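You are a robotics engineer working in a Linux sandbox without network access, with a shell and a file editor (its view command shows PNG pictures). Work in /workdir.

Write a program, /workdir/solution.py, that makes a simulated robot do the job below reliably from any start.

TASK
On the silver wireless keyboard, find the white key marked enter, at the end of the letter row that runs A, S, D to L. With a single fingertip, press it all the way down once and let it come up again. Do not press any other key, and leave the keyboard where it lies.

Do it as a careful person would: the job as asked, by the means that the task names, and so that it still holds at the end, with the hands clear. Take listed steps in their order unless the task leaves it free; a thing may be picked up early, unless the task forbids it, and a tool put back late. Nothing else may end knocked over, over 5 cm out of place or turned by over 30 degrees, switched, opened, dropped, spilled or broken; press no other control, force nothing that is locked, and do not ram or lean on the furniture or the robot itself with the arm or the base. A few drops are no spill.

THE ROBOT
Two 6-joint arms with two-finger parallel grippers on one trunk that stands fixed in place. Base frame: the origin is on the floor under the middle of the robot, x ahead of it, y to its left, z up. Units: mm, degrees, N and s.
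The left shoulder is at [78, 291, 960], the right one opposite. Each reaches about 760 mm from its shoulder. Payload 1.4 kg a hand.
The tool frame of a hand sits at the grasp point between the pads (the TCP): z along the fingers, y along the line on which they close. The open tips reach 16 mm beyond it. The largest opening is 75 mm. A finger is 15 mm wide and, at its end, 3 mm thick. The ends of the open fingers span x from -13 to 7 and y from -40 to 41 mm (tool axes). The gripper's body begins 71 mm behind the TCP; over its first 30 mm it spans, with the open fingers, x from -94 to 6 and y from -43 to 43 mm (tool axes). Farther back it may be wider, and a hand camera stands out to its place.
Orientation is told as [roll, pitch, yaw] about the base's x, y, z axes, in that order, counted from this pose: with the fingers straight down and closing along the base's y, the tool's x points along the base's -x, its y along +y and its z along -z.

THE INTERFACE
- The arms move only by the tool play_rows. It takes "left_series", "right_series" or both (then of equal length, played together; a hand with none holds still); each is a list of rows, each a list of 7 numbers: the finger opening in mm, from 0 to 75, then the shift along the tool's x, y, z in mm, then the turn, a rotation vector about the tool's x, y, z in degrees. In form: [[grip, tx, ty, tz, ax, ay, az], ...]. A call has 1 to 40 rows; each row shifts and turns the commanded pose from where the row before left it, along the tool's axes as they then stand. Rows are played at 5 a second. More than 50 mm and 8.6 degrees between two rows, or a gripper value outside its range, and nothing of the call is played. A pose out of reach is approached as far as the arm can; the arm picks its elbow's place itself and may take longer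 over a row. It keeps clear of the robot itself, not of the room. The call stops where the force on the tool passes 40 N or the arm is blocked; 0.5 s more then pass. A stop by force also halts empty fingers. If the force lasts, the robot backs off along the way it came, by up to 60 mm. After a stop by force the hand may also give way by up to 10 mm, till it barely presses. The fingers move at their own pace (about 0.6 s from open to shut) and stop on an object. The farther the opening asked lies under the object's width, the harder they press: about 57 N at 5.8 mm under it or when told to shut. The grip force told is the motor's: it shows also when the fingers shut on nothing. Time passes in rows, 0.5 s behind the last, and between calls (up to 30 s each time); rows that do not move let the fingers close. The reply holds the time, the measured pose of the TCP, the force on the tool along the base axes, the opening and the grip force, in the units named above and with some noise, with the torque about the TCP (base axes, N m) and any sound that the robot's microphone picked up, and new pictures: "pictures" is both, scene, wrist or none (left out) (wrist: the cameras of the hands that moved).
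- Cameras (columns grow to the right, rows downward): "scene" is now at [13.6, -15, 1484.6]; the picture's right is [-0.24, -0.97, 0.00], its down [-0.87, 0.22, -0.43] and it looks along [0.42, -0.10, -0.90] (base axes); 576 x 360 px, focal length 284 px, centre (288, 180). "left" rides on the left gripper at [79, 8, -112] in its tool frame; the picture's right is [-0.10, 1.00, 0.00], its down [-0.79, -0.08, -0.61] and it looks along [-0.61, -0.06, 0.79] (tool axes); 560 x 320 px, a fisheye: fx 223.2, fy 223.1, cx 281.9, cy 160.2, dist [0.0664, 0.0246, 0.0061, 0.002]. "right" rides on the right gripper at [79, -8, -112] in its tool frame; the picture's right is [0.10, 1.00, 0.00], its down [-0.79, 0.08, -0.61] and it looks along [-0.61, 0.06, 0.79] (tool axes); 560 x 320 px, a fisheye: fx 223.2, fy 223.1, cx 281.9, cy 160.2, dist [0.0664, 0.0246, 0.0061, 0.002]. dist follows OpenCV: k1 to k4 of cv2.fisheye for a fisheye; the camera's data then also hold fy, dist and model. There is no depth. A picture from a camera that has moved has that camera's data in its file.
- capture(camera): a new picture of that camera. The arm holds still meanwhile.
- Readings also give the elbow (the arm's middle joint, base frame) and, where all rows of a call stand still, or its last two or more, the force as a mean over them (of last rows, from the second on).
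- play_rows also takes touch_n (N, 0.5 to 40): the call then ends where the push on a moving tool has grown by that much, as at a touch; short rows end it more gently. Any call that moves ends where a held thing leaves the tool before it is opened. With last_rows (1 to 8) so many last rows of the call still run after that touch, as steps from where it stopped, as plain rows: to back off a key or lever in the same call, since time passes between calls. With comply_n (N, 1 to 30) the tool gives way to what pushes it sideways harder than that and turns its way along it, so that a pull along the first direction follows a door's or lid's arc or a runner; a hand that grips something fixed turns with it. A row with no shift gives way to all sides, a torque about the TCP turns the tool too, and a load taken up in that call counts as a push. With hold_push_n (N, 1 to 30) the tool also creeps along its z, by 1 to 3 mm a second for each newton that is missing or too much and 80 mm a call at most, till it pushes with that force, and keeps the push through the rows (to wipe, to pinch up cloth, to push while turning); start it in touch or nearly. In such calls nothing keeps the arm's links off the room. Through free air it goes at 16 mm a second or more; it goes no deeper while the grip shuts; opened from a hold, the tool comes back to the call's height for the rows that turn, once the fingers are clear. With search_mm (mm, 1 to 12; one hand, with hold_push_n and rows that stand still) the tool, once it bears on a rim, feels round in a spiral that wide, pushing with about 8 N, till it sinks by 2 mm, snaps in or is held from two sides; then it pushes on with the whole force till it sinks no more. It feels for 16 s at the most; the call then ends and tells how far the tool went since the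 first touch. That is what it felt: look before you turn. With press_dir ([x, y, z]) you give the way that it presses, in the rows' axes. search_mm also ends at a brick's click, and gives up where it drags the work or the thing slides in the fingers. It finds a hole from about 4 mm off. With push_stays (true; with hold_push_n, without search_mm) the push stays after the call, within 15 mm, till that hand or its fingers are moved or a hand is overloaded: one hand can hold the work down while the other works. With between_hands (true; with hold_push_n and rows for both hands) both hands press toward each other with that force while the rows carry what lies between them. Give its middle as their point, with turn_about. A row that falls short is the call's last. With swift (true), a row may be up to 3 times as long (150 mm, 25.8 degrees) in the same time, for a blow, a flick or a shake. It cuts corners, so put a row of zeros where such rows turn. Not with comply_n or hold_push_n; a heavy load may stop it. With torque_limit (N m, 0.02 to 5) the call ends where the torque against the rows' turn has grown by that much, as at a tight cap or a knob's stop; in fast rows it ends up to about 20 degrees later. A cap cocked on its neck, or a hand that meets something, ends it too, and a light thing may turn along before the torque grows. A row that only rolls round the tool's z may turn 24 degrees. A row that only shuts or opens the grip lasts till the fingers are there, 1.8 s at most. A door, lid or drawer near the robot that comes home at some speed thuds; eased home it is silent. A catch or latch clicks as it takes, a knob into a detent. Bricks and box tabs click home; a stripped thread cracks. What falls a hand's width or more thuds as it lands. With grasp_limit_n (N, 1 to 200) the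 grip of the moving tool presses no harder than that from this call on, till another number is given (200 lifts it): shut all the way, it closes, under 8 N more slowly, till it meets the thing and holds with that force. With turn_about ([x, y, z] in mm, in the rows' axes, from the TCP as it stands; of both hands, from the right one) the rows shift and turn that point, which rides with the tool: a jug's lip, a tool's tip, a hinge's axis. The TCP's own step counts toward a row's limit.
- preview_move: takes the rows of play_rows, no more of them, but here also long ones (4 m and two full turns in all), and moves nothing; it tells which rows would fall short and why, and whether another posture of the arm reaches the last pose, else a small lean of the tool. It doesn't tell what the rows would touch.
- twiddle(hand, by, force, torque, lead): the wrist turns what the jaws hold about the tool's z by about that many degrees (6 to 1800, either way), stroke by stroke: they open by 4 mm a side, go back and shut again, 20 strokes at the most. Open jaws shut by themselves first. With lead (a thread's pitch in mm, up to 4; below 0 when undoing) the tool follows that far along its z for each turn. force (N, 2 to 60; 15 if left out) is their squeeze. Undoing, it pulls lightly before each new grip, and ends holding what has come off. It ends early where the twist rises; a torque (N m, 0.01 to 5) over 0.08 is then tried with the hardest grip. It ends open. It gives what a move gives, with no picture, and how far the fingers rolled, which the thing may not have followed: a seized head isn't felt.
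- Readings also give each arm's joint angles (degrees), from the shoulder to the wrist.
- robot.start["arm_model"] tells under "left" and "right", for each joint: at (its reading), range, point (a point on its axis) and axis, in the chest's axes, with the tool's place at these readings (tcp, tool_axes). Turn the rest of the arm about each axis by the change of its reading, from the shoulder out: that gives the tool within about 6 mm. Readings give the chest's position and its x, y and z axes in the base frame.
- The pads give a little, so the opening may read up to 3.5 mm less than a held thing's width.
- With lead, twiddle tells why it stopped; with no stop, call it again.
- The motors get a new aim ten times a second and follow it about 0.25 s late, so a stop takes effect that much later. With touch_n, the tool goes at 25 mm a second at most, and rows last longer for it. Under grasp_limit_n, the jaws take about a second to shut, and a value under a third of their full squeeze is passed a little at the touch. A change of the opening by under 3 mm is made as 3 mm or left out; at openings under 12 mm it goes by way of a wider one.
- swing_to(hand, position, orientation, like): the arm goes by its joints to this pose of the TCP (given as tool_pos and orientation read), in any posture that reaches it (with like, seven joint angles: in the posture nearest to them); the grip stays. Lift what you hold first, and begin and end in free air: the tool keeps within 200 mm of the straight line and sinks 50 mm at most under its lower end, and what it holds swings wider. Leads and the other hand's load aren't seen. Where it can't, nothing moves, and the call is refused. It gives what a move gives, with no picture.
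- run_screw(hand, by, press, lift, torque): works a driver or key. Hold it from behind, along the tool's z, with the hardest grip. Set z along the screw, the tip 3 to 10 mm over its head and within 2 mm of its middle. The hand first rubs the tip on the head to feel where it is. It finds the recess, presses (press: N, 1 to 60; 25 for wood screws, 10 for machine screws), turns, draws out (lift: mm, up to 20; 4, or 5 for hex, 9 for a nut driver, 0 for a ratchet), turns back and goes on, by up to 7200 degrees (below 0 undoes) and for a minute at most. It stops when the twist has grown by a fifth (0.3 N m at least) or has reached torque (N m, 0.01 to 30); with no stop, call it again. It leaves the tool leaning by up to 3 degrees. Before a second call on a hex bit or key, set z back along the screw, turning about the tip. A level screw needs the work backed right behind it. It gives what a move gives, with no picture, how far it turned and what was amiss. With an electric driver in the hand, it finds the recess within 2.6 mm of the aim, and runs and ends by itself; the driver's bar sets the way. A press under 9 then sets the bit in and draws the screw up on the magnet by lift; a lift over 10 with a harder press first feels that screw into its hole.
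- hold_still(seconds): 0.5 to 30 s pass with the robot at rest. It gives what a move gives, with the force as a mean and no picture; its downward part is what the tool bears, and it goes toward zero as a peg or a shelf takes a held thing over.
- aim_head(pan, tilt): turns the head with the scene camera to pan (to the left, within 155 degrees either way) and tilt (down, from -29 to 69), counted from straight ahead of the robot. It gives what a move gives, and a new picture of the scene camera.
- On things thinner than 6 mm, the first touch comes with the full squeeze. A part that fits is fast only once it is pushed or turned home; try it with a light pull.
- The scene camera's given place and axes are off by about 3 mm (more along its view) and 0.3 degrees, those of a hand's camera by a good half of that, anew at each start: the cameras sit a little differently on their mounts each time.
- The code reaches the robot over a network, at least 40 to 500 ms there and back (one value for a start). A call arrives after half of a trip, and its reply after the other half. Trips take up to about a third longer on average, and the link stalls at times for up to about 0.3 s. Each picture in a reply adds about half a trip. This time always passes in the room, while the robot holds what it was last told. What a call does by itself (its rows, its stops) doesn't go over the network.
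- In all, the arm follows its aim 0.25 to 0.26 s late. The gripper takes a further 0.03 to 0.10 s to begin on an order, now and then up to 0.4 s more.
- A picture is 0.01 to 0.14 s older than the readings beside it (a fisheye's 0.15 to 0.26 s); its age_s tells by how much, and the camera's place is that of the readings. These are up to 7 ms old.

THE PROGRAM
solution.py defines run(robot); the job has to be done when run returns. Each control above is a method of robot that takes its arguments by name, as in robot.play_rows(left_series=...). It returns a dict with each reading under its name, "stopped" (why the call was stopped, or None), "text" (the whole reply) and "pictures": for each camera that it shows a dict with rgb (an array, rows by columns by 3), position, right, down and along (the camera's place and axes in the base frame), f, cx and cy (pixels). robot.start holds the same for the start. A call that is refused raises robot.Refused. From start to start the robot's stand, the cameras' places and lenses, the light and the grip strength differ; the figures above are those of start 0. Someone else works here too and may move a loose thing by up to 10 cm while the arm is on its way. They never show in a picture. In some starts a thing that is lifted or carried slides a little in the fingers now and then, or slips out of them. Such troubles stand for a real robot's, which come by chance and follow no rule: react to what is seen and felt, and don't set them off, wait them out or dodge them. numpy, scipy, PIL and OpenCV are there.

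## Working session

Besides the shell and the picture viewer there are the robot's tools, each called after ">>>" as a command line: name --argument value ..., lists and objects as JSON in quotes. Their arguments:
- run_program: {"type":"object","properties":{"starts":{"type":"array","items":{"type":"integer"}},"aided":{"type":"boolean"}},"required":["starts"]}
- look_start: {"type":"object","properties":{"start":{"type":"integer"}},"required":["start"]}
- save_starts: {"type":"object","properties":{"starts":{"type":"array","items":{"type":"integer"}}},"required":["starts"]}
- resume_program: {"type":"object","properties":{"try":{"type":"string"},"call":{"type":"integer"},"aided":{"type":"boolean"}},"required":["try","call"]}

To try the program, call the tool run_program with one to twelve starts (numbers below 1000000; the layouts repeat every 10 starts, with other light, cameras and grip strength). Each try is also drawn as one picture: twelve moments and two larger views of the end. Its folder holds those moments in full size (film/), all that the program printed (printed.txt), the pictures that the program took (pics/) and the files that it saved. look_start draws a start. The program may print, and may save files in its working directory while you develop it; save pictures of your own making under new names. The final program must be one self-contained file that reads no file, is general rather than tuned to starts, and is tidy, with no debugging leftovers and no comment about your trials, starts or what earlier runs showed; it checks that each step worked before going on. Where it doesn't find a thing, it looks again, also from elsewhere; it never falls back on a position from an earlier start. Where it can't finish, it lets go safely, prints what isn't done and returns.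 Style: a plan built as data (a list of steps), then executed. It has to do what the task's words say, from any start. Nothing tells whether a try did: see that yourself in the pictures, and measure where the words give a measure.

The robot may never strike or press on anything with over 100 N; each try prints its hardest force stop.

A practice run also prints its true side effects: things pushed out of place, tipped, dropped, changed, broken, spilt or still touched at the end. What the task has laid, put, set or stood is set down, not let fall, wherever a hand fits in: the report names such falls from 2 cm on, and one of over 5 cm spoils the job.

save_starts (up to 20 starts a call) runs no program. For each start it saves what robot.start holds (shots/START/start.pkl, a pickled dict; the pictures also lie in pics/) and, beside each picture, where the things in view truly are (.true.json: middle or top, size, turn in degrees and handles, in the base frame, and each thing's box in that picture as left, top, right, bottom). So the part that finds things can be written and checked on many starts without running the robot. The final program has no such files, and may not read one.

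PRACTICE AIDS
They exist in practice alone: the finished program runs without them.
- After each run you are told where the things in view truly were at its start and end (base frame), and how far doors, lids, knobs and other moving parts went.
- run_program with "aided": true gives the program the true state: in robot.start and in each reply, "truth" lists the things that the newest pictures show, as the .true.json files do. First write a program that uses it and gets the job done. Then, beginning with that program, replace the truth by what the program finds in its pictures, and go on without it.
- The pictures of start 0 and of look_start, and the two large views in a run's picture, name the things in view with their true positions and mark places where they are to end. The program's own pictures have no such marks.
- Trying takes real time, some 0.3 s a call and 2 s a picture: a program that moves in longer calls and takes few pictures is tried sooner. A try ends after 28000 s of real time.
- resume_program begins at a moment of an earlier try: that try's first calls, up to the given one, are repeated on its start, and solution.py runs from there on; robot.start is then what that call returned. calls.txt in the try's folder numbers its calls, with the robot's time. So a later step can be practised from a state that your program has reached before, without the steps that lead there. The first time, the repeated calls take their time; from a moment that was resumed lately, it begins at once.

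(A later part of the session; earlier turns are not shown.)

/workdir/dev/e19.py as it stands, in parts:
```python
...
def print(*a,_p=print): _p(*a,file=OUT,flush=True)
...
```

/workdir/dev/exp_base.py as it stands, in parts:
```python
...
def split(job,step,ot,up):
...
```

>>> run_program --starts '[204,201,202,200]' --aided true

```text
start 204: the program ran to its end; ended at 7083 s after 3426 calls; force stops 0; side effects: none; picture: runs/024_start204/film.png
truly, at the start (base frame, mm): enter key middle [577.0, -15.0, 749.0], slid to -0.0 (shut 0.0, open 2.0); down arrow key middle [539.0, -7.0, 746.0], slid to -0.0 (shut 0.0, open 2.0); up arrow key middle [558.0, -20.0, 748.0], slid to -0.0 (shut 0.0, open 2.0); back arrow key middle [539.0, 12.0, 746.0], slid to -0.0 (shut 0.0, open 2.0); slash key middle [558.0, 7.0, 748.0], slid to -0.0 (shut 0.0, open 2.0); close bracket key middle [595.0, -22.0, 750.0], slid to -0.0 (shut 0.0, open 2.0); semicolon key middle [577.0, 17.0, 749.0], slid to -0.0 (shut 0.0, open 2.0); space key middle [539.0, 100.0, 746.0], slid to -0.0 (shut 0.0, open 2.0); backspace key middle [614.0, -17.0, 752.0], slid to -0.0 (shut 0.0, open 2.0); comma key middle [558.0, 46.0, 748.0], slid to -0.0 (shut 0.0, open 2.0); letter p key middle [595.0, 22.0, 750.0], slid to -0.0 (shut 0.0, open 2.0); alt key middle [539.0, 193.0, 746.0], slid to -0.0 (shut 0.0, open 2.0); letter b key middle [558.0, 105.0, 748.0], slid to -0.0 (shut 0.0, open 2.0); letter v key middle [558.0, 124.0, 748.0], slid to -0.0 (shut 0.0, open 2.0); letter n key middle [558.0, 85.0, 748.0], slid to -0.0 (shut 0.0, open 2.0); letter m key middle [558.0, 66.0, 748.0], slid to -0.0 (shut 0.0, open 2.0)
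truly, at the end (base frame, mm): enter key middle [596.0, -6.0, 749.0], slid to -0.0 (shut 0.0, open 2.0); control key middle [543.0, 227.0, 746.0], slid to -0.0 (shut 0.0, open 2.0); alt key middle [545.0, 198.0, 746.0], slid to -0.0 (shut 0.0, open 2.0); shift key middle [562.0, 221.0, 748.0], slid to -0.0 (shut 0.0, open 2.0); letter z key middle [565.0, 190.0, 748.0], slid to -0.0 (shut 0.0, open 2.0); caps key middle [581.0, 228.0, 749.0], slid to -0.0 (shut 0.0, open 2.0); letter a key middle [582.0, 201.0, 749.0], slid to -0.0 (shut 0.0, open 2.0); tab key middle [599.0, 231.0, 750.0], slid to -0.0 (shut 0.0, open 2.0); letter c key middle [567.0, 151.0, 748.0], slid to -0.0 (shut 0.0, open 2.0); letter d key middle [585.0, 162.0, 749.0], slid to -0.0 (shut 0.0, open 2.0); space key middle [552.0, 106.0, 746.0], slid to -0.0 (shut 0.0, open 2.0); letter b key middle [570.0, 112.0, 748.0], slid to -0.0 (shut 0.0, open 2.0); letter g key middle [588.0, 123.0, 749.0], slid to -0.0 (shut 0.0, open 2.0); letter n key middle [571.0, 93.0, 748.0], slid to -0.0 (shut 0.0, open 2.0)
truly, parts that move: enter key slides from 0 (shut) to 2 (open) mm: -0 at the start, -0 to 1.6 on the way, -0 at the end; down arrow key slides from 0 (shut) to 2 (open) mm: -0 at the start, -0 to -0 on the way, -0 at the end; up arrow key slides from 0 (shut) to 2 (open) mm: -0 at the start, -0 to -0 on the way, -0 at the end; back arrow key slides from 0 (shut) to 2 (open) mm: -0 at the start, -0 to -0 on the way, -0 at the end; slash key slides from 0 (shut) to 2 (open) mm: -0 at the start, -0 to -0 on the way, -0 at the end; close bracket key slides from 0 (shut) to 2 (open) mm: -0 at the start, -0 to -0 on the way, -0 at the end; semicolon key slides from 0 (shut) to 2 (open) mm: -0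 at the start, -0 to -0 on the way, -0 at the end; space key slides from 0 (shut) to 2 (open) mm: -0 at the start, -0 to -0 on the way, -0 at the end

start 201: the program ran to its end; ended at 6385 s after 3319 calls; force stops 0; side effects: none; picture: runs/024_start201/film.png
truly, at the start (base frame, mm): enter key middle [527.0, -65.0, 749.0], slid to -0.0 (shut 0.0, open 2.0); space key middle [489.0, 50.0, 746.0], slid to -0.0 (shut 0.0, open 2.0); alt key middle [489.0, 143.0, 746.0], slid to -0.0 (shut 0.0, open 2.0); letter c key middle [508.0, 94.0, 748.0], slid to -0.0 (shut 0.0, open 2.0); letter v key middle [508.0, 74.0, 748.0], slid to -0.0 (shut 0.0, open 2.0); letter x key middle [508.0, 113.0, 748.0], slid to -0.0 (shut 0.0, open 2.0); letter b key middle [508.0, 55.0, 748.0], slid to -0.0 (shut 0.0, open 2.0); control key middle [489.0, 172.0, 746.0], slid to -0.0 (shut 0.0, open 2.0); letter z key middle [508.0, 133.0, 748.0], slid to -0.0 (shut 0.0, open 2.0); letter n key middle [508.0, 35.0, 748.0], slid to -0.0 (shut 0.0, open 2.0); letter m key middle [508.0, 16.0, 748.0], slid to -0.0 (shut 0.0, open 2.0); shift key middle [508.0, 164.0, 748.0], slid to -0.0 (shut 0.0, open 2.0); letter f key middle [527.0, 84.0, 749.0], slid to -0.0 (shut 0.0, open 2.0); letter d key middle [527.0, 104.0, 749.0], slid to -0.0 (shut 0.0, open 2.0); letter g key middle [527.0, 65.0, 749.0], slid to -0.0 (shut 0.0, open 2.0); letter s key middle [527.0, 123.0, 749.0], slid to -0.0 (shut 0.0, open 2.0)
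truly, at the end (base frame, mm): enter key middle [543.0, -57.0, 749.0], slid to -0.0 (shut 0.0, open 2.0); control key middle [493.0, 177.0, 746.0], slid to -0.0 (shut 0.0, open 2.0); shift key middle [512.0, 171.0, 748.0], slid to -0.0 (shut 0.0, open 2.0); alt key middle [494.0, 148.0, 746.0], slid to -0.0 (shut 0.0, open 2.0); caps key middle [530.0, 177.0, 749.0], slid to -0.0 (shut 0.0, open 2.0); letter z key middle [514.0, 139.0, 748.0], slid to -0.0 (shut 0.0, open 2.0); tab key middle [549.0, 180.0, 750.0], slid to -0.0 (shut 0.0, open 2.0); letter a key middle [532.0, 150.0, 749.0], slid to -0.0 (shut 0.0, open 2.0); letter x key middle [515.0, 120.0, 748.0], slid to -0.0 (shut 0.0, open 2.0); number one key middle [567.0, 186.0, 752.0], slid to -0.0 (shut 0.0, open 2.0); letter q key middle [550.0, 156.0, 750.0], slid to -0.0 (shut 0.0, open 2.0); letter s key middle [533.0, 131.0, 749.0], slid to -0.0 (shut 0.0, open 2.0); number two key middle [568.0, 167.0, 752.0], slid to -0.0 (shut 0.0, open 2.0); letter c key middle [516.0, 100.0, 748.0], slid to -0.0 (shut 0.0, open 2.0); letter w key middle [551.0, 136.0, 750.0], slid to -0.0 (shut 0.0, open 2.0); escape key middle [582.0, 187.0, 753.0], slid to -0.0 (shut 0.0, open 2.0)
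truly, parts that move: enter key slides from 0 (shut) to 2 (open) mm: -0 at the start, -0 to 1.6 on the way, -0 at the end; space key slides from 0 (shut) to 2 (open) mm: -0 at the start, -0 to -0 on the way, -0 at the end; alt key slides from 0 (shut) to 2 (open) mm: -0 at the start, -0 to -0 on the way, -0 at the end; letter c key slides from 0 (shut) to 2 (open) mm: -0 at the start, -0 to -0 on the way, -0 at the end; letter v key slides from 0 (shut) to 2 (open) mm: -0 at the start, -0 to -0 on the way, -0 at the end; letter x key slides from 0 (shut) to 2 (open) mm: -0 at the start, -0 to -0 on the way, -0 at the end; letter b key slides from 0 (shut) to 2 (open) mm: -0 at the start, -0 to -0 on the way, -0 at the end; control key slides from 0 (shut) to 2 (open) mm: -0 at the start, -0 to -0 on the way, -0 at the end

start 202: the program ran to its end; ended at 7044 s after 3495 calls; force stops 0; side effects: none; picture: runs/024_start202/film.png
truly, at the start (base frame, mm): enter key middle [527.0, -15.0, 749.0], slid to -0.0 (shut 0.0, open 2.0); space key middle [489.0, 100.0, 746.0], slid to -0.0 (shut 0.0, open 2.0); alt key middle [489.0, 193.0, 746.0], slid to -0.0 (shut 0.0, open 2.0); letter v key middle [508.0, 124.0, 748.0], slid to -0.0 (shut 0.0, open 2.0); letter c key middle [508.0, 144.0, 748.0], slid to -0.0 (shut 0.0, open 2.0); letter b key middle [508.0, 105.0, 748.0], slid to -0.0 (shut 0.0, open 2.0); letter x key middle [508.0, 163.0, 748.0], slid to -0.0 (shut 0.0, open 2.0); letter n key middle [508.0, 85.0, 748.0], slid to -0.0 (shut 0.0, open 2.0); control key middle [489.0, 222.0, 746.0], slid to -0.0 (shut 0.0, open 2.0); letter z key middle [508.0, 183.0, 748.0], slid to -0.0 (shut 0.0, open 2.0); letter m key middle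 [508.0, 66.0, 748.0], slid to -0.0 (shut 0.0, open 2.0); comma key middle [508.0, 46.0, 748.0], slid to -0.0 (shut 0.0, open 2.0); forward arrow key middle [489.0, -27.0, 746.0], slid to -0.0 (shut 0.0, open 2.0); back arrow key middle [489.0, 12.0, 746.0], slid to -0.0 (shut 0.0, open 2.0); letter f key middle [527.0, 134.0, 749.0], slid to -0.0 (shut 0.0, open 2.0); shift key middle [508.0, 214.0, 748.0], slid to -0.0 (shut 0.0, open 2.0)
truly, at the end (base frame, mm): enter key middle [555.0, -1.0, 749.0], slid to -0.0 (shut 0.0, open 2.0); control key middle [495.0, 230.0, 746.0], slid to -0.0 (shut 0.0, open 2.0); alt key middle [498.0, 201.0, 746.0], slid to -0.0 (shut 0.0, open 2.0); shift key middle [515.0, 225.0, 748.0], slid to -0.0 (shut 0.0, open 2.0); caps key middle [533.0, 232.0, 749.0], slid to -0.0 (shut 0.0, open 2.0); letter z key middle [518.0, 193.0, 748.0], slid to -0.0 (shut 0.0, open 2.0); letter a key middle [535.0, 205.0, 749.0], slid to -0.0 (shut 0.0, open 2.0); tab key middle [551.0, 236.0, 750.0], slid to -0.0 (shut 0.0, open 2.0); letter x key middle [520.0, 174.0, 748.0], slid to -0.0 (shut 0.0, open 2.0); letter s key middle [537.0, 185.0, 749.0], slid to -0.0 (shut 0.0, open 2.0); letter q key middle [553.0, 212.0, 750.0], slid to -0.0 (shut 0.0, open 2.0); letter c key middle [521.0, 155.0, 748.0], slid to -0.0 (shut 0.0, open 2.0); number one key middle [569.0, 242.0, 752.0], slid to -0.0 (shut 0.0, open 2.0); letter d key middle [539.0, 166.0, 749.0], slid to -0.0 (shut 0.0, open 2.0); letter w key middle [555.0, 192.0, 750.0], slid to -0.0 (shut 0.0, open 2.0); number two key middle [571.0, 223.0, 752.0], slid to -0.0 (shut 0.0, open 2.0)
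truly, parts that move: enter key slides from 0 (shut) to 2 (open) mm: -0 at the start, -0 to 1.6 on the way, -0 at the end; space key slides from 0 (shut) to 2 (open) mm: -0 at the start, -0 to -0 on the way, -0 at the end; alt key slides from 0 (shut) to 2 (open) mm: -0 at the start, -0 to -0 on the way, -0 at the end; letter v key slides from 0 (shut) to 2 (open) mm: -0 at the start, -0 to -0 on the way, -0 at the end; letter c key slides from 0 (shut) to 2 (open) mm: -0 at the start, -0 to -0 on the way, -0 at the end; letter b key slides from 0 (shut) to 2 (open) mm: -0 at the start, -0 to -0 on the way, -0 at the end; letter x key slides from 0 (shut) to 2 (open) mm: -0 at the start, -0 to -0 on the way, -0 at the end; letter n key slides from 0 (shut) to 2 (open) mm: -0 at the start, -0 to -0 on the way, -0 at the end

start 200: the program ran to its end; ended at 7779 s after 3996 calls; force stops 0; side effects: none; picture: runs/024_start200/film.png
truly, at the start (base frame, mm): enter key middle [577.0, -15.0, 749.0], slid to -0.0 (shut 0.0, open 2.0); alt key middle [539.0, 193.0, 746.0], slid to -0.0 (shut 0.0, open 2.0); control key middle [539.0, 222.0, 746.0], slid to -0.0 (shut 0.0, open 2.0); space key middle [539.0, 100.0, 746.0], slid to -0.0 (shut 0.0, open 2.0); letter x key middle [558.0, 163.0, 748.0], slid to -0.0 (shut 0.0, open 2.0); letter c key middle [558.0, 144.0, 748.0], slid to -0.0 (shut 0.0, open 2.0); letter z key middle [558.0, 183.0, 748.0], slid to -0.0 (shut 0.0, open 2.0); letter v key middle [558.0, 124.0, 748.0], slid to -0.0 (shut 0.0, open 2.0); shift key middle [558.0, 214.0, 748.0], slid to -0.0 (shut 0.0, open 2.0); letter b key middle [558.0, 105.0, 748.0], slid to -0.0 (shut 0.0, open 2.0); letter n key middle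 [558.0, 85.0, 748.0], slid to -0.0 (shut 0.0, open 2.0); letter d key middle [577.0, 154.0, 749.0], slid to -0.0 (shut 0.0, open 2.0); letter s key middle [577.0, 173.0, 749.0], slid to -0.0 (shut 0.0, open 2.0); letter f key middle [577.0, 134.0, 749.0], slid to -0.0 (shut 0.0, open 2.0); letter a key middle [577.0, 193.0, 749.0], slid to -0.0 (shut 0.0, open 2.0); letter g key middle [577.0, 115.0, 749.0], slid to -0.0 (shut 0.0, open 2.0)
truly, at the end (base frame, mm): enter key middle [590.0, -9.0, 749.0], slid to -0.0 (shut 0.0, open 2.0); control key middle [542.0, 226.0, 746.0], slid to -0.0 (shut 0.0, open 2.0); alt key middle [544.0, 197.0, 746.0], slid to -0.0 (shut 0.0, open 2.0); shift key middle [561.0, 219.0, 748.0], slid to -0.0 (shut 0.0, open 2.0); letter z key middle [563.0, 188.0, 748.0], slid to -0.0 (shut 0.0, open 2.0); caps key middle [579.0, 225.0, 749.0], slid to -0.0 (shut 0.0, open 2.0); letter x key middle [563.0, 168.0, 748.0], slid to -0.0 (shut 0.0, open 2.0); letter a key middle [581.0, 198.0, 749.0], slid to -0.0 (shut 0.0, open 2.0); tab key middle [598.0, 228.0, 750.0], slid to -0.0 (shut 0.0, open 2.0); letter s key middle [582.0, 179.0, 749.0], slid to -0.0 (shut 0.0, open 2.0); letter c key middle [564.0, 149.0, 748.0], slid to -0.0 (shut 0.0, open 2.0); letter q key middle [599.0, 204.0, 750.0], slid to -0.0 (shut 0.0, open 2.0); letter d key middle [583.0, 159.0, 749.0], slid to -0.0 (shut 0.0, open 2.0); number one key middle [616.0, 234.0, 752.0], slid to -0.0 (shut 0.0, open 2.0); letter v key middle [565.0, 129.0, 748.0], slid to -0.0 (shut 0.0, open 2.0); letter w key middle [600.0, 185.0, 750.0], slid to -0.0 (shut 0.0, open 2.0)
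truly, parts that move: enter key slides from 0 (shut) to 2 (open) mm: -0 at the start, -0 to 1.6 on the way, -0 at the end; alt key slides from 0 (shut) to 2 (open) mm: -0 at the start, -0 to -0 on the way, -0 at the end; control key slides from 0 (shut) to 2 (open) mm: -0 at the start, -0 to -0 on the way, -0 at the end; space key slides from 0 (shut) to 2 (open) mm: -0 at the start, -0 to -0 on the way, -0 at the end; letter x key slides from 0 (shut) to 2 (open) mm: -0 at the start, -0 to -0 on the way, -0 at the end; letter c key slides from 0 (shut) to 2 (open) mm: -0 at the start, -0 to -0 on the way, -0 at the end; letter z key slides from 0 (shut) to 2 (open) mm: -0 at the start, -0 to -0 on the way, -0 at the end; letter v key slides from 0 (shut) to 2 (open) mm: -0 at the start, -0 to -0 on the way, -0 at the end
```

```bash
cd /workdir; cp dev/final_a.py solution.py; python3 - <<'E'
import re,glob,ast,collections,numpy as np
R=[]
for f in sorted(glob.glob('runs/024*/exp.txt')):
    for l in open(f):
        m=re.match(r'TAP (\w) (\d) (\d) (\{.*\}) \[(.*)\]',l)
        if m: R.append(dict(s=f[14:17],v=m[1],c=int(m[2]),u=int(m[3]),e=ast.literal_eval(m[4]).get('enter',0),h=int(float(m[5].split()[2])//3*3)))
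for k in 'vsh':
    g=collections.defaultdict(list)
    for r in R: g[r[k]].append(r)
    print(' | '.join(f"{a}: n{len(v)} dbl{sum(r['c']>1 for r in v)} zero{sum(r['c']==0 for r in v)} up{sum(r['u'] for r in v)} part{sum(r['e']<1.5 for r in v)}" for a,v in sorted(g.items())))
print([(r['s'],r['e']) for r in R if r['e']<1.5])
E
grep -h FAILED runs/024*/exp.txt | sort | uniq -c
```

```text
A: n384 dbl7 zero0 up0 part0 | B: n384 dbl3 zero0 up0 part0 | C: n384 dbl3 zero0 up1 part1 | D: n384 dbl7 zero0 up0 part0 | E: n384 dbl4 zero0 up0 part0
200: n480 dbl3 zero0 up0 part1 | 201: n480 dbl7 zero0 up0 part0 | 202: n480 dbl7 zero0 up0 part0 | 204: n480 dbl7 zero0 up1 part0
6: n45 dbl0 zero0 up0 part0 | 9: n300 dbl5 zero0 up0 part0 | 12: n1075 dbl13 zero0 up1 part0 | 15: n500 dbl6 zero0 up0 part1
[('200', 1.3)]
```

```bash
cd /workdir; cmp solution.py dev/main.py && sed -n '283,470p' solution.py
```

```text
        self.model = start["arm_model"][hand]
        self.chest = Frame(start["chest position"], np.transpose(start["chest axes"]))
        self.limits = np.array(self.model["range"], float)
        self.moving = self.limits[:, 0] < self.limits[:, 1]

    def tool(self, joints):
        model = self.model
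        origin, axes = np.array(model["tcp"]), np.transpose(model["tool_axes"])
        turns = rotation(np.array(model["axis"]) * (joints - np.array(model["at"]))[:, None])
        for turn, point in zip(turns[::-1], np.array(model["point"])[::-1]):
            origin, axes = point + turn @ (origin - point), turn @ axes
        return Frame(self.chest.out(origin), self.chest.axes @ axes)

    def solve(self, goal):
        """Joint angles for a tool pose, well inside their ranges; None where there are none."""
        joints = np.array(self.model["at"], float)
        low, high = (self.limits[self.moving] + [8, -8]).T

        def miss(angles):
            joints[self.moving] = angles
            return self.tool(joints).step_to(goal) * [1, 1, 1, 3, 3, 3]

        first = np.clip(joints[self.moving], low, high)
        fit = least_squares(miss, first, bounds=(low, high), max_nfev=40)
        return joints if np.linalg.norm(miss(fit.x)) < 1 else None

    def lowered(self, tool, joints, drop):
        """The tool's pose once the fingertip has sunk by `drop` along the stroke's arc."""
        here, turned = self.tool(joints), np.array(joints)
        for joint, share in STROKE_SHARES.items():
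            nudged = self.tool(joints + 0.1 * np.eye(len(joints))[joint])
            sink_per_degree = (here.out(FINGERTIP) - nudged.out(FINGERTIP))[2] / 0.1
            turned[joint] += drop * share / sink_per_degree
        return tool.stepped(here.step_to(self.tool(turned)))


def straight_path(start, goal, rows):
    return [start.stepped(part * start.step_to(goal)) for part in np.linspace(0, 1, rows + 1)]


class Job:
    """The robot, and what is known of the keyboard and the pressing hand."""

    def __init__(self, robot):
        self.robot, self.reading = robot, robot.start
        self.arms = {hand: ArmModel(robot.start, hand) for hand in PARKED}
        self.pattern = KeyPattern()
        self.board = None       # the keyboard's frame, as last seen
        self.hand = None        # the pressing hand, while it is out over the keyboard
        self.over_key = None    # that hand's pose for lining up, as a step from the keyboard
        self.finger = None      # finds that hand's fingertip in its pictures
        self.tip = None         # the fingertip in keyboard axes, as last seen
        self.overtravel = OVERTRAVEL
        self.clicks = 0

    def tool(self, hand):
        return Frame(self.reading[f"{hand}_tool_pos"],
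                     euler("xyz", self.reading[f"{hand}_orientation"]) @ FINGERS_DOWN)

    def joints(self):
        return np.array(self.reading[f"{self.hand}_joint angles"])

    def lowered(self, drop):
        return self.arms[self.hand].lowered(self.tool(self.hand), self.joints(), drop)

    def play(self, paths, look=False, swift=False):
        """Play a list of poses for each hand, then rest for a sharp picture."""
        series = {f"{hand}_series": [[OPENING, *a.step_to(b).tolist()]
                                     for a, b in zip(path, path[1:] + path[-1:] * 2)]
                  for hand, path in paths.items()}
        near_keys = self.tip is not None and self.tip[2] < 2 * LINE_UP_FROM / 3
        pictures = "wrist" if look else "none"
        self.reading = self.robot.play_rows(**series, pictures=pictures, swift=swift)
        if near_keys:
            self.clicks += str(self.reading.get("heard")).count("click")
        self.tip = None
        if self.reading["stopped"]:
            raise StepFailed(f"the arm was stopped: {self.reading['stopped']}")

    def move(self, goals, step=30.0, look=False):
        """Take each hand straight to its goal, and check that it got there."""
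        ways = [self.tool(hand).step_to(goal).reshape(2, 3) for hand, goal in goals.items()]
        rows = int((np.linalg.norm(ways, axis=2) / [step, 6.0]).max()) + 1
        paths = {hand: straight_path(self.tool(hand), goal, rows) for hand, goal in goals.items()}
        self.play(paths, look)
        for hand, goal in goals.items():
            if np.linalg.norm(self.tool(hand).origin - goal.origin) > 45:
                raise StepFailed(f"the {hand} hand did not reach its goal")

    def watch(self, turn=3.0, rise=6.0):
        """Fit the keyboard in the pressing hand's picture, and place the fingertip over it."""
        view, tool = View(self.reading["pictures"][self.hand]), self.tool(self.hand)
        board = self.board
        wide = np.arange(-turn, turn + 1, 3), np.arange(-rise, rise + 1, 6)
        for yaws, heights in (wide, ([0], [0])):
            _, board = self.pattern.search(view, board, 130, yaws, heights)
            board, fitted, in_view = self.pattern.refine(view, board)
        round_enter = np.linalg.norm(self.pattern.gap_at, axis=1) < 35
        if fitted.sum() < max(25, 0.85 * in_view.sum()) or fitted[round_enter].mean() < 0.7:
            raise StepFailed("the hand's camera does not show the keys round enter")
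        if np.linalg.norm(board.origin - self.board.origin) > 55:
            raise StepFailed("the keyboard is no longer where it was seen")
        self.board = board
        self.tip = board.into(tool.out(self.finger.update(view, tool))) - [0, 0, KEY_TOP]


# ---------------------------------------------------------------- the steps

def park_hands(job):
    """Lift the pressing hand off the keyboard, and take both hands aside."""
    if job.hand:
        job.move({job.hand: job.lowered(-LIFT)})
        job.hand = None
    job.move({hand: Frame(place, FINGERS_DOWN) for hand, place in PARKED.items()})


def find_keyboard(job):
    """Look with the head, and if need be with the hands, till the key pattern shows."""
    for camera, aim in LOOKS:
        if camera == "scene":
            job.reading = job.robot.aim_head(pan=aim[0], tilt=aim[1])
        else:
            job.move({camera: Frame(aim, FINGERS_DOWN)}, look=True)
        view = View(job.reading["pictures"][camera])
        if camera != "scene":
            park_hands(job)
        level = Frame(WORKSPACE, euler("z", -90))
        _, rough = job.pattern.search(view, level, 340, range(-45, 46, 3), range(-100, 101, 20))
        rough = Frame(rough.origin, lying_axes(yaw_of(rough)))
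        match, job.board = job.pattern.search(view, rough, 50, range(-3, 4), range(-24, 25, 6))
        if match > MIN_MATCH:
            return
    raise StepFailed("no camera shows the keyboard")


def choose_posture(job):
    """Pick the hand, lean and heading that reach the key with the most upright finger."""
    board = Frame(job.board.origin, lying_axes(yaw_of(job.board)))
    hands = ("right", "left") if board.origin[1] < 50 else ("left", "right")
    for (lean, bend), hand, heading in itertools.product(POSTURES, hands, HEADINGS):
        axes = euler("zyz", [-90, -lean, yaw_of(board) + heading]) @ FINGERS_DOWN
        on_key = Frame(board.out([*AIM, KEY_TOP]) - axes @ FINGERTIP, axes)
        joints = job.arms[hand].solve(on_key)
        if joints is not None and joints[ELBOW] > bend:
            job.over_key = board.step_to(job.arms[hand].lowered(on_key, joints, -LINE_UP_FROM))
            job.hand, job.board, job.finger = hand, board, FingerFinder()
            return
    raise StepFailed("the enter key is out of reach")


def come_over_key(job):
    """Bring the hand high over the key, find the key with its camera, and come lower."""
    goal = job.board.stepped(job.over_key)
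    job.move({job.hand: goal.shifted([0, 0, FIRST_LOOK - LINE_UP_FROM + 30])})
    job.move({job.hand: goal.shifted([0, 0, FIRST_LOOK - LINE_UP_FROM])}, step=15, look=True)
    level = job.board
    job.watch(turn=12, rise=36)
    way = level.into(goal.out(FINGERTIP)) - [0, 0, KEY_TOP] - job.tip
    job.move({job.hand: job.tool(job.hand).shifted(level.axes @ way)}, step=15, look=True)
    job.watch()


def line_up(job):
    """Correct by sight till the stroke's arc ends on the key, then sink along that arc."""
    sinking = False
    for _ in range(30):
        if job.clicks:
            raise StepFailed("a key clicked before the tap")
        height, level = job.tip[2], lying_axes(yaw_of(job.board))
        fall = job.lowered(height).out(FINGERTIP) - job.tool(job.hand).out(FINGERTIP)
        miss = AIM - (job.tip + fall @ level)[:2]
        on_course = (np.abs(miss) < (LAND_WITHIN if height < HOVER + 6 else AIM_WITHIN)).all()
        if on_course and sinking and TOO_LOW < height < HOVER + 3:
            return
        if height < (TOO_LOW + 4 if on_course else HOVER):
            goal = job.lowered(-LIFT)
        elif on_course:
            goal = job.lowered(max(0.6 * (height - HOVER), 4.0))
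        else:
            drop = 0.6 * (height - HOVER - 8 - np.linalg.norm(miss))
            goal = job.lowered(max(drop, 0.0)).shifted(level @ [*miss, 0])
        shoulder = job.joints()[SHOULDER]
        job.move({job.hand: goal}, step=8, look=True)
        job.watch()
        slack_taken_up = abs(job.joints()[SHOULDER] - shoulder) > 0.15
        sinking = on_course and job.tip[2] < height and slack_taken_up
    raise StepFailed("the fingertip would not settle over the key")
```

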